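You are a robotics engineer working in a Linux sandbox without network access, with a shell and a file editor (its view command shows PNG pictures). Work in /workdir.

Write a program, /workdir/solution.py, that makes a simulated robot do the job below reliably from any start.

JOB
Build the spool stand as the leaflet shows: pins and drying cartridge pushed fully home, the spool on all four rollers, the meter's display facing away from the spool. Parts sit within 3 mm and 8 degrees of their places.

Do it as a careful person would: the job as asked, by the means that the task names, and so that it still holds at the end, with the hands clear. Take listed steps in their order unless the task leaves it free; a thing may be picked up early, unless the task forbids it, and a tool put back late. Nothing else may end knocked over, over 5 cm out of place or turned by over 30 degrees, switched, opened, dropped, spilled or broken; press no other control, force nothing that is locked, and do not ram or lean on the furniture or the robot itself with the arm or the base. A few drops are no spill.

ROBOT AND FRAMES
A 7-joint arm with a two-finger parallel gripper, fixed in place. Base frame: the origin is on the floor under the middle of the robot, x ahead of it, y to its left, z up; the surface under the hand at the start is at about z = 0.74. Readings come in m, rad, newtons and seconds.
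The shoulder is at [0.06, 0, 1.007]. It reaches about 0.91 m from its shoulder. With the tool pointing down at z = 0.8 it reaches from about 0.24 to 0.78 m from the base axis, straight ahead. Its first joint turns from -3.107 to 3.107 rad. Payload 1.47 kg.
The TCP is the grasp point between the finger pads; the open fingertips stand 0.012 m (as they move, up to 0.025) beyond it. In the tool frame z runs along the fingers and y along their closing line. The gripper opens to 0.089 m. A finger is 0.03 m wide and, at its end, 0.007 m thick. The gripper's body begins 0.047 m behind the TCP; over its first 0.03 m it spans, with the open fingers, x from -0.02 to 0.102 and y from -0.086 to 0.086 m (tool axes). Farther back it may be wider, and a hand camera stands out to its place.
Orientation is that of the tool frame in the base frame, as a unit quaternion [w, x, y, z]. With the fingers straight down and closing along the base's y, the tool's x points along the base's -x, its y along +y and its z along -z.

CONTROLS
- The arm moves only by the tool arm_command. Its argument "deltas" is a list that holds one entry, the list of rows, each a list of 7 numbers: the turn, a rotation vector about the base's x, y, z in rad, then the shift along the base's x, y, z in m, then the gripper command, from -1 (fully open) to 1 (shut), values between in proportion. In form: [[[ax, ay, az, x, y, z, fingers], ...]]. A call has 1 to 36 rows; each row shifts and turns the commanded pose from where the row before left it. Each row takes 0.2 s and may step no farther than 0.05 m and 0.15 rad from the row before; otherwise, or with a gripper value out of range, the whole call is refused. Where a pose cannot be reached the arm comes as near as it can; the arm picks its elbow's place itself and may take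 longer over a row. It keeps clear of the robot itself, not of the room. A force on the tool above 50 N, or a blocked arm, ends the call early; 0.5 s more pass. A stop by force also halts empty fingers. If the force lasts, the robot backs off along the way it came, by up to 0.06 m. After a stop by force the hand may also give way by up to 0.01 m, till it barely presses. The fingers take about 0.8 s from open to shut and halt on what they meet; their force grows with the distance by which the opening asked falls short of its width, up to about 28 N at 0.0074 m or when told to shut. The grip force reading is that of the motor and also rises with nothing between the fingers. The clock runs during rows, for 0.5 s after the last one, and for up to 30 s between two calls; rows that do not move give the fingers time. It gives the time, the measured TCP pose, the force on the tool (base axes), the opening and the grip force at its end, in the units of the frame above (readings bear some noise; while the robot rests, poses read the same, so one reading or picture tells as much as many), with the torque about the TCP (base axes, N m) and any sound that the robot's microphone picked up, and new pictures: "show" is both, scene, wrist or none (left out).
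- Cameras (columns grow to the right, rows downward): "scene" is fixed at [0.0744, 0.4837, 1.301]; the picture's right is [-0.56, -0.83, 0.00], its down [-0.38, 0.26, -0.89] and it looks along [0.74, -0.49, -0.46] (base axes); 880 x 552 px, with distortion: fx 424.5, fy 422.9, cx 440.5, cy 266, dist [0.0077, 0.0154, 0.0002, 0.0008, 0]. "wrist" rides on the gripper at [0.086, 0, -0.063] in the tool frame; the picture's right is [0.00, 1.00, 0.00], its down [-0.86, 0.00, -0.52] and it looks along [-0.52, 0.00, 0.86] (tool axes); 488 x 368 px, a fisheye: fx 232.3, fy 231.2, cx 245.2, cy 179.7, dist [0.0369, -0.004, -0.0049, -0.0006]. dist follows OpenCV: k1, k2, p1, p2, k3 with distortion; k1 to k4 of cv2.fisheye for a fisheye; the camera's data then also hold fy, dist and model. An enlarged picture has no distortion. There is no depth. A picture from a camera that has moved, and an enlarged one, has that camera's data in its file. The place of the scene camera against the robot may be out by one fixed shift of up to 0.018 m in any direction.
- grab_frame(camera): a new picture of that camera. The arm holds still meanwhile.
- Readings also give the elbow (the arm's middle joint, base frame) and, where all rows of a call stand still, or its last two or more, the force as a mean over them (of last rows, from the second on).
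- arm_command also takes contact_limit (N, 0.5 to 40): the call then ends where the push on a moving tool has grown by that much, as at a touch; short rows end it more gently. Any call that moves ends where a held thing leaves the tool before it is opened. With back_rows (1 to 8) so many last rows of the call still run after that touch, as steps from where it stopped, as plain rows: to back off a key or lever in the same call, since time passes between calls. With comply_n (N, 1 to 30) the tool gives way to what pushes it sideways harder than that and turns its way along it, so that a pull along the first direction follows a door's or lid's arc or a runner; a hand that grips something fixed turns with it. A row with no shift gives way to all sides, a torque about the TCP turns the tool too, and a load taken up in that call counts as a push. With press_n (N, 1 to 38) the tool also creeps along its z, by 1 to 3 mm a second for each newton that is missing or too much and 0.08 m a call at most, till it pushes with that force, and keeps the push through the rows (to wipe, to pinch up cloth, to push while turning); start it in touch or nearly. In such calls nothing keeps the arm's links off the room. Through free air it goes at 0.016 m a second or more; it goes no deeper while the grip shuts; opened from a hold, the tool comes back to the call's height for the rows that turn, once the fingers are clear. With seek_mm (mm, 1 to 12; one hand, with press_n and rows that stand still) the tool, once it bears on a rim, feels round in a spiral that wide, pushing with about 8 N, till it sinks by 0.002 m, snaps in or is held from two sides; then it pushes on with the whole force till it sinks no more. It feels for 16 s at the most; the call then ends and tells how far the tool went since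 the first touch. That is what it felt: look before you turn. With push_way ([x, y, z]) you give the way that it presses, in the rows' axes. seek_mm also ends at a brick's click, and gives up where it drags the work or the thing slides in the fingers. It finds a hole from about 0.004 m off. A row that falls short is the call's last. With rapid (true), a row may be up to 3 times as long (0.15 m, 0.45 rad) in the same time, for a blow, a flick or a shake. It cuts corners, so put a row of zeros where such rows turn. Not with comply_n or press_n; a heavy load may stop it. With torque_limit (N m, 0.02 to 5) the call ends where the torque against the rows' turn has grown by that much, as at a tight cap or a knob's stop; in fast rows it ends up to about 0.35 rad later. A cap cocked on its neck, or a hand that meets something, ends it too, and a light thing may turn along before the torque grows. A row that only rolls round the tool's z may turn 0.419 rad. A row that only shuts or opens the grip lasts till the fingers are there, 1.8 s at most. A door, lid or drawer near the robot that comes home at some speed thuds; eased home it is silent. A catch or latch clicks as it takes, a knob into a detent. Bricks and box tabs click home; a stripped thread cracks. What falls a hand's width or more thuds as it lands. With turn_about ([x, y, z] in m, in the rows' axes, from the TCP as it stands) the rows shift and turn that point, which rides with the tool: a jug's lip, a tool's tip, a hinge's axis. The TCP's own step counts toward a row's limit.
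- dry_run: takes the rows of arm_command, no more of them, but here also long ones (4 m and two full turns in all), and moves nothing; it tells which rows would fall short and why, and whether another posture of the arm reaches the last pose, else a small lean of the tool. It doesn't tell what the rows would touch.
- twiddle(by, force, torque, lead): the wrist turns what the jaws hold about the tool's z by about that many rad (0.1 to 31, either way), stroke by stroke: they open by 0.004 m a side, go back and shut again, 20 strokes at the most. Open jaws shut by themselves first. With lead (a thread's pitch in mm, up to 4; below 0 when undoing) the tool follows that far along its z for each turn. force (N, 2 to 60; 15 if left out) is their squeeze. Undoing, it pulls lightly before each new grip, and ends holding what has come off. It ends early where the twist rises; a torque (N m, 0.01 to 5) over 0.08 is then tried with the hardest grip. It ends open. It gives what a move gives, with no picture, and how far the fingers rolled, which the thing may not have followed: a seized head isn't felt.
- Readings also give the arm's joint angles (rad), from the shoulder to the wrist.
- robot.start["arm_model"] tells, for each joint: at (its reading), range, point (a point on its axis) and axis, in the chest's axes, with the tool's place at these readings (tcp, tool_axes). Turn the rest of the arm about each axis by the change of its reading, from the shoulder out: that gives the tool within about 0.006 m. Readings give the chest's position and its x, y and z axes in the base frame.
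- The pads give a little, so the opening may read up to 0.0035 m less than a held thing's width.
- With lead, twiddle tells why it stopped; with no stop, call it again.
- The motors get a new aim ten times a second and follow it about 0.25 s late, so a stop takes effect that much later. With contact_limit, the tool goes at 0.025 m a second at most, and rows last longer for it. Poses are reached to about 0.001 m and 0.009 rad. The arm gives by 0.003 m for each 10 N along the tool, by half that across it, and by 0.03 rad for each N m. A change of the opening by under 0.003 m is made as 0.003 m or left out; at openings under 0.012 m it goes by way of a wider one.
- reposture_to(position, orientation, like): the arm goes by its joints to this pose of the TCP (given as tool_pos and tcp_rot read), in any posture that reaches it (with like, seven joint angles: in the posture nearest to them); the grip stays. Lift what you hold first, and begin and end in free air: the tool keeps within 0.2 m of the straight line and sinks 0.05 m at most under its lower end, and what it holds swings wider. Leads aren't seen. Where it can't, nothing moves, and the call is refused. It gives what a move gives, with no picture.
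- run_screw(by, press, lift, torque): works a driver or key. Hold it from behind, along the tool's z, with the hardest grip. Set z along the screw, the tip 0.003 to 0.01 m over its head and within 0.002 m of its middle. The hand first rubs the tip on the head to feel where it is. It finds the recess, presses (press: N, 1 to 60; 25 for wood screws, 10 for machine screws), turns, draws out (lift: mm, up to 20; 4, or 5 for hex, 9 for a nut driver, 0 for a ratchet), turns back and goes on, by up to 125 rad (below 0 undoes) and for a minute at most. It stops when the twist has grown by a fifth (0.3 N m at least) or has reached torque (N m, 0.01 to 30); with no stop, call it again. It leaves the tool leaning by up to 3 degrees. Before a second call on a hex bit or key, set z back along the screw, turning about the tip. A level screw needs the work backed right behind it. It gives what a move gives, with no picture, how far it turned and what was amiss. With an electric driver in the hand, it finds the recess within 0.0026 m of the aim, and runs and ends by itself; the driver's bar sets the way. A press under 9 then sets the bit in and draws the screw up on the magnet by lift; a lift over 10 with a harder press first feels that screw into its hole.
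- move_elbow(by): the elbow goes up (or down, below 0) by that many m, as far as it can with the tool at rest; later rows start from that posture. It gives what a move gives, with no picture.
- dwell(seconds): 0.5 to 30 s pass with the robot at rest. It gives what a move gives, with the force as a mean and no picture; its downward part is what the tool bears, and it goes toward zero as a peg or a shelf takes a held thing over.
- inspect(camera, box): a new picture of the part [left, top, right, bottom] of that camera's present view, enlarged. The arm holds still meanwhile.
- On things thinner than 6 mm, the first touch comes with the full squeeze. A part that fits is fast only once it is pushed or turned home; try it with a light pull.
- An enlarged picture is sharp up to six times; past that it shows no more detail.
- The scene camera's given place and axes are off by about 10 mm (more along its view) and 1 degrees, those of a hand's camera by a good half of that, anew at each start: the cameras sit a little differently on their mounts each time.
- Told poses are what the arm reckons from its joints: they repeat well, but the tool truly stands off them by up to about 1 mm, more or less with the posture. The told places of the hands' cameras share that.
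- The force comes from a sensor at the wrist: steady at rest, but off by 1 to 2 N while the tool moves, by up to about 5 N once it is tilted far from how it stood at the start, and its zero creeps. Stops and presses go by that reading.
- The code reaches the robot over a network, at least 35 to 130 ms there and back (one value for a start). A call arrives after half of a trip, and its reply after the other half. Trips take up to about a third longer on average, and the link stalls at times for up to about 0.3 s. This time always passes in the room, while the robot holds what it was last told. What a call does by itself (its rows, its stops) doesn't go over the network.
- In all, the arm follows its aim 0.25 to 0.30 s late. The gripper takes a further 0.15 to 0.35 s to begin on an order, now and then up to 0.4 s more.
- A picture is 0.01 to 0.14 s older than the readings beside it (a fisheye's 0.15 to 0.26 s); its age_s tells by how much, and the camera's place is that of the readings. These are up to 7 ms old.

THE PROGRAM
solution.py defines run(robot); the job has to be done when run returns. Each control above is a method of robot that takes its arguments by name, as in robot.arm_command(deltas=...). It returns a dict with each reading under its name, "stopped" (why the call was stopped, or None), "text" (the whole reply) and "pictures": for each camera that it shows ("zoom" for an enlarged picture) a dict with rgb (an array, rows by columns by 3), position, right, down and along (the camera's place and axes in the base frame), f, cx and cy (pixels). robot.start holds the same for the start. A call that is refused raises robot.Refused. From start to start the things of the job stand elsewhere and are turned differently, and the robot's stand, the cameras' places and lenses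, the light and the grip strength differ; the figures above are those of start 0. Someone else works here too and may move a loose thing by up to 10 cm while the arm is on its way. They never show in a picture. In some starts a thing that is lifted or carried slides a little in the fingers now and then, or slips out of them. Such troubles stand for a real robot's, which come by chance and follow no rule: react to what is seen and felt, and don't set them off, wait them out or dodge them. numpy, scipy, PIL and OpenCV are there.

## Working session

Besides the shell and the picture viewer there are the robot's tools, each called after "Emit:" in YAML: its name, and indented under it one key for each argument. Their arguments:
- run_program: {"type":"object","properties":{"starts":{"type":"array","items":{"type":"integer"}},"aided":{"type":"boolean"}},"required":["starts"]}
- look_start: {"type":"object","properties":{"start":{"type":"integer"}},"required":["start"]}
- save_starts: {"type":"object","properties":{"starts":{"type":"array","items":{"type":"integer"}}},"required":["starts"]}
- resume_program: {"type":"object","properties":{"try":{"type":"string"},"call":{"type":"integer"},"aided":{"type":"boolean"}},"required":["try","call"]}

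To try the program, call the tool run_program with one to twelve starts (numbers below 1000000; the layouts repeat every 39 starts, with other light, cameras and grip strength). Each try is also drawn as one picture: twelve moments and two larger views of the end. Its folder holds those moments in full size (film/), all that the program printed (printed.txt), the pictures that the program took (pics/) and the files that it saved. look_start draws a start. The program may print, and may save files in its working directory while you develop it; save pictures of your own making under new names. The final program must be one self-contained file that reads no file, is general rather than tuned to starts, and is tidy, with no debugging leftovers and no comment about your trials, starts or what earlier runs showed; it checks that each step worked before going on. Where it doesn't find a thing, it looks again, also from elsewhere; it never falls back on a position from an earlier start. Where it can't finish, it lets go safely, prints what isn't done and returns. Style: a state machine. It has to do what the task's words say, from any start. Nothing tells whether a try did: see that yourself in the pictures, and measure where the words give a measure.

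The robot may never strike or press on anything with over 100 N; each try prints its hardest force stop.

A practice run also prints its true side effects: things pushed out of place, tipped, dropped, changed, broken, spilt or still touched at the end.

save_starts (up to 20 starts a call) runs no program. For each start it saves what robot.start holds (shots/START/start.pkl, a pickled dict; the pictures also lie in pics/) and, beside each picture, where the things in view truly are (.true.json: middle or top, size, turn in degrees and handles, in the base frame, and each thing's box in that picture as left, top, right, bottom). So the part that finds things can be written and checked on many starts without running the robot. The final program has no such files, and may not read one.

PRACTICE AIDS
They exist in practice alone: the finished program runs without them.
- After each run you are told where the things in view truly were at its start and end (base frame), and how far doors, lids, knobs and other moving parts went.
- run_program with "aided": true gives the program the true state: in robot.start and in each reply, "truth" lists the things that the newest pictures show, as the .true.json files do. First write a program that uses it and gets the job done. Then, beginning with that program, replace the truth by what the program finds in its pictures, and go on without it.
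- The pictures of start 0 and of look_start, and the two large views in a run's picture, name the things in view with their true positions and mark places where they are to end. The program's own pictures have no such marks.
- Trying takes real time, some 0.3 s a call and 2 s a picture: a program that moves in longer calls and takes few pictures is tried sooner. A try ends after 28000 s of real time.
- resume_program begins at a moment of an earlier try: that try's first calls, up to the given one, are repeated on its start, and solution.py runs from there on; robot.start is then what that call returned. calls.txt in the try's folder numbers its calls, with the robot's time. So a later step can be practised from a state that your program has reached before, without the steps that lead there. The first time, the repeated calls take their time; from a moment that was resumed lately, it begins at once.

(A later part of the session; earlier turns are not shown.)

```bash
cd /workdir && sed -n 1490,2102p solution.py
```

```text
        place = views[0].on_level(views[0].project(point), floor + rest.height * MM)
        poses = [pose(turn(Z * yaw) @ rest.rotation, place) for yaw in np.radians(np.arange(0, rest.period, 12))]
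        fits = [Fit(views, kind.shape, T, doubt(kind, T, [20, 20, 0.5], [1, 1, 10]), others) for T in poses]
        fits.sort(key=lambda fit: -fit.slide(0.012 + 0.35 * kind.shape.radius).match)
        guesses += [Thing(kind, fit.T, True, rest is kind.stored and bool(kind.holder)) for fit in fits[:2]]

    def rank(pair):
        sunk = apply(pair[0].T, kind.shape.hull)[:, 2].min() < TABLE - 0.003
        return sunk - pair[0].score - 0.1 * pair[1].settled

    def refits(things, reach):
        return [(refit(views, thing, others, reach), thing) for thing in things]

    found = sorted(refits(guesses, 0.005), key=rank)
    if found[0][0].score < SURE_FIT:
        found = sorted(found + refits([Thing(kind, fit.T) for fit, _ in found[:4]], 0.016), key=rank)
    if len(views) > 1 and found[0][0].sharp < 0.62 and found[0][0].colour > 0.5:
        found = sorted(found + refits(tumble(views, kind, found[0][0].T[:3, 3], others), 0.003), key=rank)
    fit, thing = found[0]
    thing.T = fit.T
    if kind.holder and not thing.settled:
        thing.stored = abs(fit.T[2, 3] - TABLE - kind.stored.height * MM) < 0.005 and abs(fit.T[2, 0]) < 0.1
    return thing if fit.score > GOOD_FIT else None


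# ---------------------------------------------------------------- the job

class Job:
    """A state machine: each state is a method that returns the next one."""

    def __init__(self, robot):
        self.arm = Arm(robot)
        self.eyes = Eyes(self.arm)
        self.world = World(self.arm.chain)
        self.step = self.thing = self.grip = self.target = self.held = self.short = self.felt_home = None
        self.tries, self.attempts, self.surveyed = Counter(), 0, False

    def run(self):
        state = self.locate
        while state:
            state = self.perform(state)

    def perform(self, state):
        """Runs one state; after a refused call, takes stock afresh."""
        try:
            return state()
        except self.arm.robot.Refused as refusal:
            print(f"The robot refused a call: {refusal}")
            self.arm.aim = self.arm.tool
            if not self.again("refusal", 3):
                return self.report
            return self.locate if self.world.table is None else self.survey

    def again(self, what, most):
        """Counts an attempt at something within the present step; tells whether it is still allowed."""
        key = (what, self.step and self.step.name)
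        self.tries[key] += 1
        return self.tries[key] <= most

    @property
    def kind(self):
        return self.step.kind

    @property
    def way(self):
        """The direction in which the present part goes into its seat."""
        return self.world.goal(self.step)[:3, 0] if self.kind.pushed else -Z

    # ------------------------------------------------------------ moving and looking

    def travel(self, goal, low=False):
        """Takes the hand to a pose by a free way; tells whether it got there."""
        arm, world = self.arm, self.world
        if goal is None or arm.chain.solve(goal, spare=0.02) is None:
            return False
        if arm.tangled(self.held is not None) and world.base is not None and self.again("untangle", 3):
            arm.rise(world.base[:3, 3])
        roll, trip = arm.joints[6], (arm.aim, goal, arm.opening, self.held is not None and (self.kind.shape, self.held))
        path = low and world.low_route(*trip, roll) or world.route(*trip, roll) or world.detour(*trip)
        if path is None:
            return False
        arrived = arm.move(*path[:-1])
        if not arrived and not arm.reading["stopped"]:
            arm.unwind(max(0, abs(arm.joints[6]) - 2.5))
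            arm.shift(math.copysign(0.03, 0.45 - norm(arm.aim[:2, 3])) * outward(arm.aim[:3, 3]), contact_limit=4)
        arm.raise_elbow()
        if not near(arm.tool, arm.aim, 0.0018, 0.03):
            arm.aim = arm.tool
        return arrived and (near(arm.aim, goal, MM, 0.001) or arm.move(goal, contact_limit=8))

    def face(self, point, distance, yaws=np.arange(-2.8, 2.9, 0.4), suits=lambda eye: True):
        """Aims the camera at a point, from a side (yaws count from straight out) with a free line of sight."""
        poses = [viewpoint(point, heading(point) + yaw, tilt, distance)
                 for yaw in yaws for tilt in (0, 0.26, 0.52, 0.78)]
        poses = [T for T in poses if suits(eye := apply(T, MOUNT[:3, 3])) and not self.world.hides(point, eye)]
        return self.travel(self.world.cheapest(poses, self.arm.opening, lambda T: np.zeros(3))[0])

    def overviews(self, middle, turns):
        """Pictures of the table from high up, round about a point."""
        views = []
        radius = norm(middle[:2])
        lean = math.atan((radius - max(0.47, radius - 0.14)) / 0.46)
        for yaw in np.clip(heading(middle) + np.array(turns), -1.5, 1.5):
            point = np.array([radius * math.cos(yaw), radius * math.sin(yaw), TABLE])
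            if self.travel(viewpoint(point, yaw, 0.54 + lean, 0.46 / math.cos(lean))):
                views.append(self.eyes.frame())
        return views

    def carried(self, view):
        """The held part, if any, as a shape with its pose at the time of a view."""
        return [] if self.held is None else [(self.kind.shape, view.tool @ self.held)]

    def sight_base(self, view):
        """Brings the base's pose up to date from a picture; a larger change has to be a surer one."""
        T, slack = flat(self.world.base), spread([4, 4, 0.5], [0.15, 0.15, 1.5])
        others = self.world.built()[1:] + self.carried(view)
        fits = [best_fit([view], BASE, fan(T, 2, 2), slack, 0.008, others, keep=2)]
        if fits[0].score < SURE_FIT:
            fits += [best_fit([view], BASE, fan(T, 2, 2), slack, 0.025, others, keep=2),
                     Fit([view], BASE, T, slack, others).polish()]
        fits = [fit for fit in fits if fit.seen > 0.05 and fit.sharp > 0.5
                and fit.score > FAIR_FIT + np.clip(100 * apart(fit.T, T)[0] - 0.1, 0, 0.4)]
        if fits:
            self.world.base = max(fits, key=lambda fit: fit.sharp).T
        return bool(fits)

    def sight_fitted(self, view, step):
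        """The pose of a step's part from a picture, if it is in its seat or on the way in; else None.

        A cartridge that is not far in sags over the lip of the bore.
        """
        kind, goal = step.kind, self.world.goal(step)
        way, shorts = goal[:3, 0] if kind.pushed else -Z, np.arange(0, kind.entry, 0.006)
        guesses = [moved(goal, -way * short) for short in shorts]
        if kind is CARTRIDGE:
            guesses += [hinged(T, unit(np.cross(way, Z)) * sag, apply(goal, BORE_LIP) - T[:3, 3])
                        for T, short in zip(guesses, shorts) for sag in np.arange(0.05, 0.06 + 7 * short, 0.05)]
        slack = [4, kind.play, kind.play] if kind.pushed else [kind.play, kind.play, 3]
        fit = best_fit([view], kind.shape, guesses, doubt(kind, goal, slack, 1.5, goal[:3, :3]), 0.004,
                       self.world.built(step) + self.carried(view), keep=2 + len(guesses) // 7)
        return kind.like(fit.T, goal) if fit.score > (FAIR_FIT if kind is CARTRIDGE else GOOD_FIT) else None

    def sight_held(self, view):
        """Brings the held part's pose in the hand up to date from a picture; tells whether it is about where it was."""
        kind, T, axes = self.kind, view.tool @ self.held, view.tool[:3, :3]
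        others = self.world.built()
        fit = best_fit([view], kind.shape, [T], doubt(kind, T, [0.7, 0.3, 1.2], [0.7, 1, 0.7], axes), 0.002, others)
        if fit.seen < 0.1:
            return True
        loose, pads = doubt(kind, T, [6, 0.5, 6], [1.5, 8, 1.5], axes), apply(view.tool, PADS)
        shifts = [X * 0.016, X * -0.016, *(Z * by for by in np.arange(0, 0.55 * kind.shape.radius, 0.006))]
        for starts, half, step, reach in (([T], 4, 2, 0.004), ([moved(T, axes @ by) for by in shifts], 48, 6, 0.02)):
            if fit.sharp < 0.8:
                guesses = [guess for S in starts for guess in fan(S, half, step, axes[:, 1], (view.tool - S)[:3, 3])]
                slid = best_fit([view], kind.shape, guesses, loose, reach, others, keep=3 + len(starts))
                margin = min(0.15, 0.03 + np.dot(apart(kind.like(slid.T, T), T), [30, 1.1]))
                if (slid.sharp > fit.sharp + margin and slid.score > max(fit.score, GOOD_FIT + margin)
                        and kind.shape.gaps(apply(inv(slid.T), pads), FAR).min() < 0.008):
                    fit = slid
        if fit.score < FAIR_FIT or fit.match + fit.sharp < 0.8:
            return False
        self.held = inv(view.tool) @ kind.like(fit.T, T)
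        return near(view.tool @ self.held, T, 0.004, 0.09)

    def sight_seat(self, view):
        """Brings up to date what the present part is fitted to: the base, and for the cartridge the spool on it."""
        found = self.sight_base(view)
        if self.kind is CARTRIDGE and (T := self.sight_fitted(view, STEPS[-2])) is not None:
            self.world.seated["spool"] = inv(self.world.base) @ T
            return True
        return found

    def seat_view(self, wide=False):
        """A picture of the present part and its seat; a wide one, as for the large parts, takes in more of the base."""
        part = self.arm.tool @ self.held if self.held is not None else self.world.goal(self.step)
        ends = part[:3, 3], self.world.goal(self.step)[:3, 3]
        margin = 0.05 if wide or self.kind is SPOOL else 0.035 if self.kind is CARTRIDGE else 0.02
        return self.eyes.zoom(np.mean(ends, axis=0), self.kind.shape.radius + margin + norm(ends[1] - ends[0]) / 2)

    def held_view(self):
        return self.eyes.zoom(apply(self.arm.tool, self.held[:3, 3]), self.kind.shape.radius + 0.02)

    def holding(self):
        return abs(self.arm.opening - self.grip.width) < 0.003 and self.arm.reading["grip_force"] > 4

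    def tool_short_of_seat(self, distance):
        """The cartridge is kept high, or it would tip the spool and jam; a pin low, as its roller hangs low."""
        goal = self.kind.like(self.world.goal(self.step), self.arm.aim @ self.held)
        raised = {CARTRIDGE: 0.0012, PIN: -0.00025}.get(self.kind, 0)
        return moved(goal @ inv(self.held), Z * raised - self.way * distance)

    def layings(self):
        """Ways to lay the held part down; if it has turned just a little in the fingers, it will right itself."""
        meant = inv(self.grip.T)
        held = meant if near(meant, self.held, 0.005, 0.1) else self.held
        return self.world.layings(self.kind, held, self.grip.opening)

    def way_left(self):
        """How far the held part still is from its seat, along its way in."""
        return (self.world.goal(self.step)[:3, 3] - apply(self.arm.tool, self.held[:3, 3])) @ self.way

    # ------------------------------------------------------------ states: finding things

    def locate(self):
        """Rises into the working posture and looks for the base."""
        arm, world = self.arm, self.world
        views = [View(p, table_gain(p["rgb"], self.eyes.gain)) for p in arm.robot.start["pictures"].values()]
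        patches = [(area, *point) for view in views for point, area in blobs(view, [BLUE], 15) if area > 3000]
        middle = np.array(max(patches)[1:]) if patches else arm.tool[:3, 3]
        middle = np.r_[unit(middle[:2]) * np.clip(norm(middle[:2]), 0.45, 0.7), TABLE]
        arm.rise(middle)
        for yaw in (0, -0.6, 0.6, -1.2, 1.2):
            world.base = find_base(self.overviews(middle, [yaw]))
            if world.base is not None:
                return self.calibrate
        return self.give_up

    def calibrate(self):
        """Views the base from several sides to learn how the camera sits on the hand."""
        middle = self.world.base[:3, 3] + Z * 0.02
        views = [self.eyes.zoom(middle, 0.14) for yaw in (-2, -0.7, 0.7, 2) if self.face(middle, 0.3, [yaw])]
        base = self.eyes.calibrate(views, self.world.base)
        if base is None:
            return self.locate if self.again("calibrate", 3) else self.give_up
        self.world.base = base
        return self.survey

    def survey(self):
        """Looks over the whole table: finds the base again, and every part that is still to be fitted."""
        world = self.world
        if not self.again("survey", 9):
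            return self.give_up
        count = 3 + (self.tries["survey", self.step and self.step.name] - 1) % 3
        turns = np.linspace(1, -1, count) * (0.2 * count - 0.1)
        views = self.overviews(world.base[:3, 3], turns)
        if count > 3:
            views += self.overviews(0.36 * outward(world.base[:3, 3]), -turns)
        yaws = heading(world.base[:3, 0]), 36 if world.seated else 180
        base = find_base(views, self.carried(views[0]), *yaws) if views else None
        if base is None or (plan := chart(views)).sum() < 1000:
            return self.survey
        if self.held is None:
            world.table, world.bare_spots = map_table(plan)
            if (leaflet := find_leaflet(plan, world.inland)) is not None:
                world.leaflet = leaflet
        if not near(base, world.base, 0.006, 0.04):
            world.base, middle = base, base[:3, 3] + Z * 0.02
            if self.face(middle, 0.33):
                self.sight_base(self.eyes.zoom(middle, 0.14))
        for kind in KINDS:
            self.take_stock(kind, views)
        self.surveyed = True
        if any(self.missing(kind) for kind in KINDS) and self.again("search", 2):
            return self.survey
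        return self.choose if self.held is None else self.carry

    def missing(self, kind):
        """How many parts of a kind are neither fitted, nor held, nor known to lie somewhere."""
        wanted = sum(step.kind is kind and step.name not in self.world.seated for step in STEPS)
        known = sum(thing.kind is kind for thing in self.world.loose) + (self.held is not None and self.kind is kind)
        return max(0, wanted - known)

    def take_stock(self, kind, views):
        """Forgets the parts of a kind that are gone from their places, and looks closely at new ones."""
        world = self.world

        def screens(view):
            """What may pass for a part of this kind in a view."""
            leaflet = [] if world.leaflet is None else [(LEAFLET, world.leaflet)]
            return leaflet + self.carried(view) + ([] if set(kind.tones) <= set(HUES) else view.hand)

        def gone(place):
            return (all(norm((point - place)[:2]) > close for point, _ in spots)
                    and any(view.shows(place[None], world.built() + screens(view))[0] for view in views))

        spots = [(point, view) for view in views for point, area in blobs(view, kind.tones, kind.stored.height)
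< truncated lines 277-307 >
...loors(point), world.built() + self.carried(views[-1]))
        if thing and all(apart(thing.T, T)[0] > 0.008 for shape, T in world.solids() if shape is kind.shape):
            thing.front_known = kind is not METER or settle_display(views, thing)
            world.loose.append(thing)

    # ------------------------------------------------------------ states: taking a part

    def choose(self):
        """Takes up the leaflet's next step, and picks the part and the grip for it."""
        world = self.world
        self.step = next((step for step in STEPS if step.name not in world.seated), None)
        if self.step is None:
            return self.review if self.again("review", 2) else self.park
        if self.surveyed:
            return self.draw_base
        goal = world.goal(self.step)
        things = [thing for thing in world.loose if thing.kind is self.kind]
        entered = [thing for thing in things if world.partly_in(self.step, thing.T)]
        if entered and self.kind.pushed:
            world.loose.remove(entered[0])
            return self.check
        if not things and self.again("seat look", 3):
            return self.check
        plans = [(*world.grasping(thing, goal), thing) for thing in things if thing.front_known]
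        if not plans or min(plan[2] for plan in plans) == math.inf:
            world.loose = [thing for thing in world.loose if thing not in things]
            return self.survey
        self.grip, self.target, _, self.thing = min(plans, key=lambda plan: plan[2] + apart(plan[3].T, goal)[0])
        return self.reach

    def draw_base(self):
        """If that eases the work still to do, takes hold of the base and slides it a little."""
        arm, world = self.arm, self.world
        self.surveyed, plan = False, world.drawing()
        if plan is None or not self.again("draw", 4):
            return self.choose
        shift, grip = plan
        arm.set_opening(grip.opening)
        if (self.travel(backed(world.base @ grip.T, STAND_OFF))
                and self.sight_base(self.eyes.zoom(apply(world.base, grip.T[:3, 3]), 0.1))):
            T = world.base @ grip.T
            if arm.move(backed(T, STAND_OFF - 0.005), T, step=0.015, contact_limit=4):
                arm.squeeze(grip.width)
                arm.shift(shift, step=0.005, contact_limit=15)
                arm.set_opening(grip.opening)
            arm.move(backed(arm.aim, STAND_OFF), step=0.015)
        return self.survey

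    def reach(self):
        """Goes to just short of the part and looks at it again."""
        arm, thing = self.arm, self.thing
        arm.set_opening(self.grip.opening)
        if not self.again("reach", 10):
            return self.give_up
        if self.travel(backed(self.target, STAND_OFF)):
            view = self.eyes.zoom(thing.T[:3, 3], 0.012 + 1.2 * thing.kind.shape.radius)
            fit = refit([view], thing, self.world.built(), 0.012)
            if fit.score > GOOD_FIT:
                T = thing.kind.like(fit.T, thing.T)
                stayed = near(T, thing.T, 0.005, 0.08)
                self.target, thing.T = T @ inv(thing.T) @ self.target, T
                return self.grasp if stayed else self.choose
        self.world.loose.remove(thing)
        return self.survey

    def grasp(self):
        """Closes on the part."""
        arm, thing = self.arm, self.thing
        self.world.loose.remove(thing)
        arm.move(backed(self.target, STAND_OFF - 0.005), self.target, step=0.015, contact_limit=4)
        if apart(arm.tool, self.target)[0] < 0.003:
            arm.squeeze(self.grip.width)
            if self.holding():
                self.held, self.attempts, self.felt_home = inv(self.target) @ thing.T, 0, None
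                self.world.empty_holders += thing.holder()
                return self.lift
            arm.set_opening(self.grip.opening)
        arm.move(backed(arm.aim, STAND_OFF), step=0.015)
        return self.survey

    def lift(self):
        """Lifts the part out and sees how it has come to lie in the hand."""
        self.arm.shift(Z * 0.02, step=0.008)
        if self.holding():
            self.sight_held(self.held_view())
        return self.carry

    def lost(self):
        """The part has left the fingers: looks for it."""
        print(f"The {self.kind.name} slipped out of the fingers.")
        self.held = None
        self.arm.set_opening(self.grip.opening)
        self.arm.shift(Z * 0.03)
        return self.survey

    # ------------------------------------------------------------ states: fitting a part

    def carry(self):
        """Brings the part over its seat, unless it is held too badly for that."""
        kind, world = self.kind, self.world
        if not self.holding():
            return self.lost
        if not self.again("carry", 14):
            return self.give_up
        home = world.placing(kind, world.goal(self.step), self.held, self.grip.opening)[0]
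        if home is None or self.attempts >= 4 or abs((self.held - inv(self.grip.T))[0, 3]) > 0.016:
            return self.set_down
        arrived = self.travel(moved(home, -self.way * (kind.entry + HOVER)), low=True)
        return self.lost if not self.holding() else self.align if arrived else self.survey

    def align(self):
        """Sees how the part lies in the hand and where its seat is; holds it just before that and looks once more."""
        self.attempts += 1
        if not self.sight_held(self.held_view()):
            return self.carry
        if not self.sight_seat(self.seat_view(wide=True)):
            return self.survey
        self.arm.move(self.tool_short_of_seat(self.kind.entry + 0.005), step=0.015, contact_limit=5)
        if self.holding() and self.sight_held(view := self.seat_view()) and self.sight_seat(view):
            return self.slide_in if self.kind.pushed else self.lower_in
        self.arm.shift(-self.way * HOVER)
        return self.carry

    def lower_in(self):
        """Lowers the part into its seat; where it stops on the rim, feels round for the opening."""
        arm, kind = self.arm, self.kind
        arm.move(self.tool_short_of_seat(kind.entry + 0.002), step=0.002)
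        for _ in range(2):
            if self.way_left() > 0.0015:
                arm.move(self.tool_short_of_seat(-0.002), step=0.0015, contact_limit=4)
        if self.way_left() > 0.6 * kind.entry and self.holding():
            arm.seek(-Z, 6, 3)
        for force in (4, 12):
            if 0.0015 < self.way_left() < kind.entry - 0.003:
                arm.shift(-Z * (self.way_left() + 0.002 + force * 0.0003), step=0.002, contact_limit=force)
        if not self.holding():
            return self.lost
        view, held = self.seat_view(), self.held
        self.sight_seat(view)
        self.sight_held(view)
        if self.way_left() < 0.0025:
            return self.release
        self.held = held
        arm.shift(Z * (kind.entry + HOVER - self.way_left()), step=0.01)
        return self.carry

    def slide_in(self):
        """Pushes the part in from the side in stages, watching that what takes it is not pushed away.

        The first push is aimed a hair away from the base's middle, the way the base would yield. After that a pin
        gives way to what pushes it sideways.
        """
        arm, kind = self.arm, self.kind
        aside = self.world.base[:3, 1] * 0.008 * self.step.seat[1, 3]
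        arm.move(moved(self.tool_short_of_seat(kind.entry + 0.002), aside))
        left, give, unloaded = kind.entry, np.zeros(3), np.array(arm.reading["force"])
        for share in (0.22, 0.38, 0.3, 0.3):
            stage = max(left - share * kind.entry, -0.0005)
            arm.move(moved(self.tool_short_of_seat(stage), aside + give), step=0.004, contact_limit=6)
            if not self.holding():
                return self.lost
            if kind is PIN:
                push = arm.reading["force"] - unloaded
                give = np.clip(give + 0.00025 * (push - self.way * (push @ self.way)), -0.0008, 0.0008)
            view = self.seat_view()
            self.sight_seat(view)
            self.sight_held(view)
            left, aside = self.way_left(), 0
            if left < 0.001 or left > stage + 0.12 * kind.entry:
                break
        if left < kind.entry / 2:
            return self.release
        arm.shift(-self.way * (kind.entry - left + HOVER), step=0.005)
        return self.carry

    def release(self):
        """Lets go and draws the hand back."""
        arm = self.arm
        arm.set_opening(self.grip.opening)
        self.held = None
        arm.move(backed(arm.aim, 0.015), backed(arm.aim, STAND_OFF), step=0.015)
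        return self.check

    def check(self):
        """Looks, from more sides if need be, whether the part sits where it belongs.

        A pushed part must also have been squeezed; the width at which the fingers stopped tells whether it is home.
        """
        world, kind, step = self.world, self.kind, self.step
        T = None
        for yaws in (None, (0, -1, 1), (-2, 2)):
            if T is None and (yaws is None or self.face(world.goal(step)[:3, 3], 0.2 + kind.shape.radius, yaws)):
                world.seated[step.name] = inv(world.base) @ world.goal(step)
                view = self.seat_view()
                if self.sight_seat(view):
                    T = self.sight_fitted(view, step)
                del world.seated[step.name]
        if T is None and self.felt_home is step:
            T = world.goal(step)
        if T is None or not self.again("check", 8):
            return self.survey
        goal, top = world.goal(step), Z * kind.shape.hull[:, 2].max()
        thing = Thing(kind, T, settled=not kind.pushed and apart(T, goal)[0] < 0.0025)
        if kind is METER and self.face(T[:3, 3], 0.24, suits=lambda eye: facing(eye, T) > 0.48):
            settle_display([self.eyes.zoom(T[:3, 3], 0.05)], thing)
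        distance, turned = apart(thing.T, goal)
        short = (goal - T)[:3, 3] @ self.way
        if kind.pushed and world.partly_in(step, T):
            self.short = max(0.0, short, (apply(goal, top) - apply(T, top)) @ self.way)
            if (self.felt_home is not step or short > 0.001) and self.again("press", 3):
                return self.press_home
        if distance < 0.0025 and turned < 0.1:
            world.seated[step.name] = inv(world.base) @ T
            print(f"Fitted: {step.name}, {distance / MM:.1f} mm and {math.degrees(turned):.1f} degrees off.")
        else:
            world.loose.append(thing)
        return self.choose

    def press_home(self):
        """Squeezes the part and what takes it between the fingers, so that nothing else is pushed along.

        The spool, once held so, is also set back to the middle of its rollers' grooves.
        """
        arm, world, step, width, short = self.arm, self.world, self.step, self.kind.squeezes[0].width, self.short
        T, _, opening = world.squeezing(step, short)

        def stage(left):
            return moved(T, self.way * (short - left) / 2 + Z * (tip_depth(width + left) - tip_depth(opening)))

        arm.set_opening(opening)
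        if T is not None and self.travel(backed(T, STAND_OFF)):
            if arm.move(T, step=0.005, contact_limit=4):
                for left in np.arange(short - 0.002, 0, -0.003):
                    arm.move(stage(left))
                    arm.set_opening(width + left + 0.002)
                arm.move(stage(0))
                arm.set_opening(0)
                self.felt_home = step if width - 0.0011 < arm.opening < width + 0.0003 else None
                if self.kind is CARTRIDGE:
                    arm.shift(self.way * ((world.base @ step.seat - world.goal(step))[:3, 3] @ self.way))
                arm.set_opening(arm.opening + 0.007)
            arm.move(backed(arm.aim, STAND_OFF), step=0.015)
        return self.check

    def set_down(self):
        """Lays the part on the table in a way that lets it be taken better."""
        world, goal = self.world, self.world.goal(self.step)
        best, least = None, 2 * REGRASP + 1
        for thing, T in itertools.islice(self.layings(), 40):
            if least >= REGRASP and (cost := world.grasping(thing, goal)[2]) < least - 1:
                best, place, least = T, thing.T[:3, 3], cost
        if best is None or not self.again("set down", 4) or not self.lay(best):
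            return self.give_up
        self.examine(self.kind, place)
        return self.survey

    def lay(self, T):
        """Lowers the held part at a tool pose until it touches, and lets go."""
        arm = self.arm
        if not self.travel(moved(T, Z * HOVER), low=True) and self.holding() and norm((arm.tool - T)[:2, 3]) > 0.01:
            return False
        if self.holding():
            arm.shift(-Z * 2 * HOVER, step=0.002, contact_limit=3)
        self.release()
        return True

    # ------------------------------------------------------------ states: ending

    def review(self):
        """Looks at the finished stand from several sides, and takes up again any step whose seat shows no part."""
        world = self.world
        middle = apply(world.base, [0, 0, 0.06])
        doubted = {step.name: False for step in STEPS if step.kind is not ROLLER}
        for yaw in (0, -1, 1, -2, 2, -2.6, 2.6):
            if doubted and self.face(middle, 0.3, [yaw]) and self.sight_base(view := self.eyes.zoom(middle, 0.15)):
                for step in (step for step in STEPS if step.name in doubted):
                    goal, T = world.goal(step), self.sight_fitted(view, step)
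                    doubted[step.name] |= Outline(view, step.kind.shape, goal, world.built(step)).seen > 0.2
                    if T is not None and apart(T, goal)[0] < 0.003:
                        del doubted[step.name]
        world.seated = {name: T for name, T in world.seated.items() if not doubted.get(name)}
        return self.choose if any(doubted.values()) else self.park

    def give_up(self):
        """Lays down what the hand still holds: on a bare spot, or else on what lies under the hand."""
        arm = self.arm
        if self.held is not None and not any(self.lay(T) for _, T in itertools.islice(self.layings(), 4)):
            arm.rise(self.world.base[:3, 3])
            if not any(self.lay(T) for _, T in itertools.islice(self.layings(), 8)):
                arm.shift(Z * (TABLE - arm.aim[2, 3]), step=0.004, contact_limit=3)
                if arm.reading["stopped"]:
                    self.release()
        return self.park

    def park(self):
        """Takes the hand up and away."""
        self.arm.shift(Z * np.clip(1.0 - self.arm.aim[2, 3], 0, 0.15))
        return self.report

    def report(self):
        """Tells what is not done."""
        missing = [step.name for step in STEPS if step.name not in self.world.seated]
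        print("Not done: " + ", ".join(missing) + "." if missing else "The spool stand is built.")


def run(robot):
    Job(robot).run()
```

```bash
cd /workdir && grep -n "_FIT *[,=]" solution.py | head -5; cat dev/t81.py | head -60; grep -niE "(#|\"\"\").*\b(start|starts|trial|tried|earlier|practice|aided|run [0-9]|layout)\b" solution.py | cut -c1-170; sed -n 1,40p solution.py
```

```text
1314:FAIR_FIT, GOOD_FIT, SURE_FIT = 0.7, 0.85, 1.2
"""replay every sight_held picture of align with the present code; list those where the result differs from the run's"""
from rv import *
import os,re,time
class J(Job):
    def __init__(s,w,step,held): s.world,s.step,s.held=w,step,held
for d in sorted(g for a in sys.argv[1:] for g in glob.glob('/workdir/runs/%s*'%a)):
    name=os.path.basename(d); R=Run(name); S,st=pickle.load(open(d+'/snaps.pkl','rb')); keys=list(S); t=time.time(); n=0
    for i,k in enumerate(keys):
        if k[1]=='align':
            ids=[j for j,e in enumerate(R.L) if k[0]<e[0]<=keys[i+1][0]]
            step=next(s for s in STEPS if s.name==S[k]['step']); w,_=snap(name,k[0],'align'); j=J(w,step,S[k]['held'].copy())
            v=R.at(ids[0]); ok=j.sight_held(v); dd=change(S[k]['held'],j.held); n+=1
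            if not ok or norm(dd[:3])>.002: print(name,k,step.name,ok,(dd[:3]*1e3).round(1),np.degrees(dd[3:]).round(1),'run went to',keys[i+1][1],keys[i+2][1])
    print(name,n,'%.0fs'%(time.time()-t))
"""Builds the spool stand of the leaflet: rollers, pins, guide, meter, spool, cartridge."""
import copy
import functools
import itertools
import math
from collections import Counter, namedtuple

import cv2
import numpy as np
from scipy.optimize import least_squares
from scipy.spatial import ConvexHull
from scipy.spatial.transform import Rotation

MM = 1e-3
TABLE = 0.74
X, Y, Z = np.eye(3)
norm = np.linalg.norm
inv = np.linalg.inv


# ---------------------------------------------------------------- poses

def pose(rotation=None, place=(0, 0, 0)):
    T = np.eye(4)
    T[:3, 3] = place
    if rotation is not None:
        T[:3, :3] = rotation
    return T


def turn(vector):
    return cv2.Rodrigues(np.array(vector, float))[0]


def turn_of(rotation):
    return Rotation.from_matrix(rotation).as_rotvec()


def twist(x):
    return pose(turn(x[3:]), x[:3])
```

```bash
cd /workdir && for s in 432 433; do echo "=== $s"; awk '/== carry roller [24]/{n=0} {buf[NR]=$0} /== lost/{for(i=NR-8;i<=NR+1;i++)print buf[i]}' runs/050_start$s/trace.txt | cut -c1-170; done; echo; awk '/== review/,0' runs/050_start438/trace.txt | grep -vE "^  c[0-9]" | cut -c1-170 | head -50
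```

```text
=== 432
  c82 t233 4 [ 386.  -159.9  796.4] e [-0.1 -0.9  0.2] 11 F [0.1, 0.0, -0.6] w29.5/18 q3 -0.4 q7 0.9 
   #38 sight_held roller [ 386.2 -159.6  783.7] [ -0.1   0.2 104.8] d [0.1 0.4 0.2 4.5 1.2 1.7] m1.52 s0.93 c1.00 seen0.91 = 1.42
== carry roller 2 c83 cpu87 real579 held [-0.3 -0.2 12.7] [180.    0.3 179.9]
  c84 t238 30 [512.3 -80.2 812.7] e [0.1 0.8 0.1] 8 F [-0.1, 0.4, -0.2] w26.5/0 q3 -0.1 q7 -0.4 STOP stopped in row 19: the held thing left the tool; the commanded pose i
   slip pic 39 None
   slip pic 40 None
   slip pic 41 None
   slip pic 42 None
== lost roller 2 c88 cpu88 real590 held [-0.3 -0.2 12.7] [180.    0.3 179.9]

=== 433
  c157 t399 4 [463.6 249.5 796.4] e [-0.3 -0.2 -0. ] 4 F [-0.2, -0.2, 0.3] w29.6/17 q3 -0.1 q7 1.1 
   #70 sight_held roller [463.5 249.2 784. ] [  0.1   0.2 146.2] d [-0.1 -0.2  0.5 -1.2 -1.7  1.5] m1.40 s0.89 c1.00 seen0.95 = 1.39
== carry roller 4 c158 cpu116 real801 held [ 0.   0.3 12.4] [-180.    -0.1  179.9]
  c159 t404 23 [390.2 389.8 799.7] e [-0.8  0.1  0.6] 4 F [0.1, -0.5, 0.2] w26.8/0 q3 -0.4 q7 1.9 STOP stopped in row 18: the held thing left the tool; the commanded pose
   slip pic 71 None
   slip pic 72 None
   slip pic 73 None
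   slip pic 74 None
== lost roller 4 c163 cpu117 real810 held [ 0.   0.3 12.4] [-180.    -0.1  179.9]


== review None c403 cpu192 real1608
   #234 sight_base base [310.1 401.6 740. ] [-0.  -0.  27.9] d [-1.3  2.7  0.   0.  -0.1  1.4] m1.12 s0.65 c0.94 seen0.34 = 1.12
   #235 sight_base base [310.1 401.6 740. ] [-0.  -0.  27.9] d [-1.3  2.7  0.   0.  -0.1  1.5] m1.06 s0.64 c0.93 seen0.34 = 1.10
   #236 sight_fitted pin [293.3 375.7 783.5] [-0.  -0.  27.9] d [0. 0. 0. 0. 0. 0.] m0.00 s0.00 c0.00 seen0.00 = 0.00
   #237 sight_fitted pin [340.9 401.  783.5] [   0.    -0.  -152.1] d [-0.1 -0.  -0.  -0.1  0.1  0.7] m1.64 s0.93 c0.94 seen0.69 = 1.40
   #238 sight_fitted pin [255.8 446.4 783.5] [-0.  -0.  27.9] d [0. 0. 0. 0. 0. 0.] m0.00 s0.00 c0.00 seen0.00 = 0.00
   #239 sight_fitted pin [303.5 471.7 783.5] [   0.     0.  -152.1] d [-0.  -0.   0.   0.3 -0.6 -0.8] m1.72 s0.94 c0.98 seen0.69 = 1.43
   #240 sight_fitted guide [319.6 319.6 788.1] [-0.2 -0.1 27.9] d [-0.   0.  -0.4 -2.4 -2.8  0.6] m1.03 s0.62 c0.42 seen0.45 = 0.83
   #241 sight_fitted meter [370.9 346.7 767.4] [-0.1 -0.  28. ] d [-0.   0.  -0.2 -0.9 -0.4  1.3] m0.78 s0.86 c0.16 seen0.90 = 0.94
   #242 sight_fitted spool [297.7 423.1 853.3] [-0.  -0.1 27.7] d [-0.7 -0.6 -1.4  0.8 -1.6 -3.6] m1.12 s0.82 c0.82 seen0.82 = 1.23
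   #243 sight_fitted cartridge [307.  431.7 853.3] [  -0.     0.4 -152.4] d [-0.1 -0.2  0.   0.6 -1.1 -3.2] m1.13 s0.26 c0.27 seen0.73 = 0.39
   #244 sight_base base [310.2 401.5 740. ] [-0. -0. 28.] d [ 0.1 -0.1  0.  -0.  -0.   1. ] m1.34 s0.60 c0.98 seen0.44 = 1.09
   #245 sight_base base [310.3 401.5 740. ] [-0. -0. 28.] d [ 0.1 -0.1  0.  -0.  -0.   1. ] m1.34 s0.61 c0.98 seen0.44 = 1.10
   #246 sight_fitted pin [288.4 372.9 783.5] [-0. -0. 28.] d [ 0.2  0.1 -0.   0.1 -0.1  0.2] m0.08 s0.81 c0.00 seen0.05 = 0.81
   #247 sight_fitted pin [255.9 446.3 783.5] [-0. -0. 28.] d [0. 0. 0. 0. 0. 0.] m0.00 s0.00 c0.00 seen0.00 = 0.00
   #248 sight_fitted guide [319.9 319.5 788.1] [-0.1  0.1 27.9] d [-0.   0.  -0.4 -2.3  0.2 -0.3] m1.16 s0.66 c0.52 seen0.86 = 0.91
   #249 sight_fitted cartridge [306.7 431.4 853.2] [  -0.     0.3 -152.4] d [-0.4 -0.4 -0.1  0.5 -0.9 -3.5] m1.03 s0.30 c0.35 seen0.68 = 0.48
   #250 sight_base base [309.9 402.3 740. ] [-0.   0.  28.1] d [-0.3  0.8  0.  -0.   0.   3.1] m1.22 s0.71 c0.98 seen0.38 = 1.20
   #251 sight_fitted pin [293.1 376.3 783.6] [-0.   0.  28.1] d [-0.1 -0.   0.  -0.2  0.4 -0.1] m1.70 s0.94 c0.95 seen0.70 = 1.42
   #252 sight_fitted pin [255.1 446.7 783.5] [-0.   0.  28.1] d [-0.4 -0.2  0.  -0.1  0.2 -0.2] m1.76 s0.88 c1.00 seen0.70 = 1.38
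   #253 sight_fitted cartridge [306.8 432.6 853.3] [   0.     0.3 -152. ] d [0. 0. 0. 0. 0. 0.] m0.00 s0.00 c0.00 seen0.00 = 0.00
   #254 sight_base base [309.7 401.5 740. ] [ 0.  -0.  28.2] d [ -0.3  -0.8   0.    0.1   0.  -34.6] m0.77 s0.71 c0.98 seen0.53 = 1.20
   #255 sight_fitted cartridge [307.4 432.3 853.4] [  -0.    -2.3 -152.1] d [-5.5 -2.9 -0.1  2.5 -4.6 -2.9] m0.18 s0.56 c0.14 seen0.22 = 0.63
   #256 sight_base base [309.7 401.9 740. ] [ 0.  0. 28.] d [ 0.   0.3  0.   0.1  0.1 -2.9] m1.18 s0.75 c1.00 seen0.38 = 1.25
   #257 sight_fitted cartridge [306.6 432.1 853.3] [  -0.     0.3 -152.1] d [0. 0. 0. 0. 0. 0.] m0.00 s0.00 c0.00 seen0.00 = 0.00
   #258 sight_base base [309.7 401.6 740. ] [ 0.  0. 28.] d [-0.  -0.3 -0.   0.   0.2 -0.1] m1.47 s0.70 c0.96 seen0.55 = 1.18
   #259 sight_base base [309.8 401.6 740. ] [-0.   0.  27.9] d [ 0.1 -0.2 -0.  -0.1  0.1 32.9] m0.85 s0.68 c0.96 seen0.55 = 1.16
   #260 sight_fitted cartridge [342.6 450.9 847.9] [  -0.   -11.2 -152.1] d [ 0.2  0.1  0.  -0.   0.   0.1] m0.07 s0.76 c0.34 seen0.04 = 0.94
   #261 sight_base base [309.9 401.5 740. ] [ 0.  -0.  27.9] d [ 0.2 -0.1 -0.   0.1  0.  -0.9] m1.15 s0.81 c0.99 seen0.35 = 1.30
   #262 sight_fitted cartridge [306.8 431.8 853.2] [  -0.     0.3 -152.2] d [0. 0. 0. 0. 0. 0.] m0.00 s0.00 c0.00 seen0.00 = 0.00
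== choose None c423 cpu205 real1669
== check cartridge c423 cpu205 real1669
   #263 sight_base base [309.9 401.8 740. ] [ 0.   0.  27.8] d [ 0.   0.2  0.   0.1  0.1 -1.6] m0.24 s0.89 c1.00 seen0.07 = 1.39
   #264 sight_fitted spool [298.6 424.  853.6] [ 0.  -0.1 27.6] d [ 0.3  0.1 -1.1  0.5 -1.  -4.8] m1.33 s0.82 c0.83 seen0.80 = 1.24
   #265 sight_fitted cartridge [308.7 429.3 852.7] [  -0.     0.1 -152.4] d [0. 0. 0. 0. 0. 0.] m0.00 s0.00 c0.00 seen0.00 = 0.00
   #266 sight_base base [310.2 401.2 740. ] [ 0.   0.  28.1] d [  0.2  -0.5  -0.    0.    0.1 -30.3] m0.58 s0.66 c0.88 seen0.22 = 1.10
   #267 sight_base base [310.2 401.3 740. ] [ 0.   0.  27.9] d [ 0.3 -0.4 -0.  -0.   0.1  1.2] m0.71 s0.70 c0.88 seen0.22 = 1.14
   #268 sight_fitted spool [297.9 423.  853.4] [ 0.  -0.2 27.6] d [-0.6 -0.4 -1.2  1.5 -2.8 -5.1] m1.38 s0.83 c0.76 seen0.57 = 1.21
   #269 sight_fitted cartridge [308.2 428.7 853. ] [  -0.     0.5 -152.2] d [-5.  -2.4  0.5  3.  -5.7  2.2] m1.18 s0.94 c0.44 seen0.71 = 1.16
Fitted: cartridge, 0.7 mm and 0.4 degrees off.
== choose cartridge c427 cpu208 real1680
== review None c427 cpu208 real1680
   #270 sight_base base [310.2 401.8 740. ] [ 0.  -0.  27.9] d [ 0.   0.5  0.   0.1 -0.   0.2] m1.11 s0.68 c0.93 seen0.35 = 1.15
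   #271 sight_base base [310.2 401.8 740. ] [ 0.  -0.  27.9] d [ 0.   0.5  0.   0.1 -0.   0.2] m1.11 s0.69 c0.93 seen0.35 = 1.15
   #272 sight_fitted pin [293.4 375.9 783.5] [ 0.  -0.  27.9] d [0. 0. 0. 0. 0. 0.] m0.00 s0.00 c0.00 seen0.00 = 0.00
   #273 sight_fitted pin [341.1 401.2 783.5] [  -0.   -0. -152.] d [-0.1 -0.  -0.  -0.1  0.2  0.6] m1.63 s0.94 c0.93 seen0.69 = 1.41
   #274 sight_fitted pin [256.  446.6 783.5] [ 0.  -0.  27.9] d [0. 0. 0. 0. 0. 0.] m0.00 s0.00 c0.00 seen0.00 = 0.00
   #275 sight_fitted pin [303.7 471.9 783.5] [  -0.     0.  -152.1] d [ 0.   0.   0.   0.4 -0.7 -0.6] m1.71 s0.92 c0.98 seen0.69 = 1.41
   #276 sight_fitted guide [319.8 319.8 788. ] [-0.2 -0.1 28. ] d [-0.   0.  -0.5 -2.8 -3.4  0.5] m0.63 s0.80 c0.55 seen0.21 = 1.08
   #277 sight_fitted meter [371.  346.9 767.2] [-0.1  0.  28. ] d [-0.   0.  -0.3 -1.1 -0.4  1.5] m0.74 s0.87 c0.13 seen0.90 = 0.93
```

```bash
cd /workdir && cp solution.py dev/final_051.py && md5sum solution.py
```

```text
b140b88630d50d62b31922872780e08a  solution.py
```

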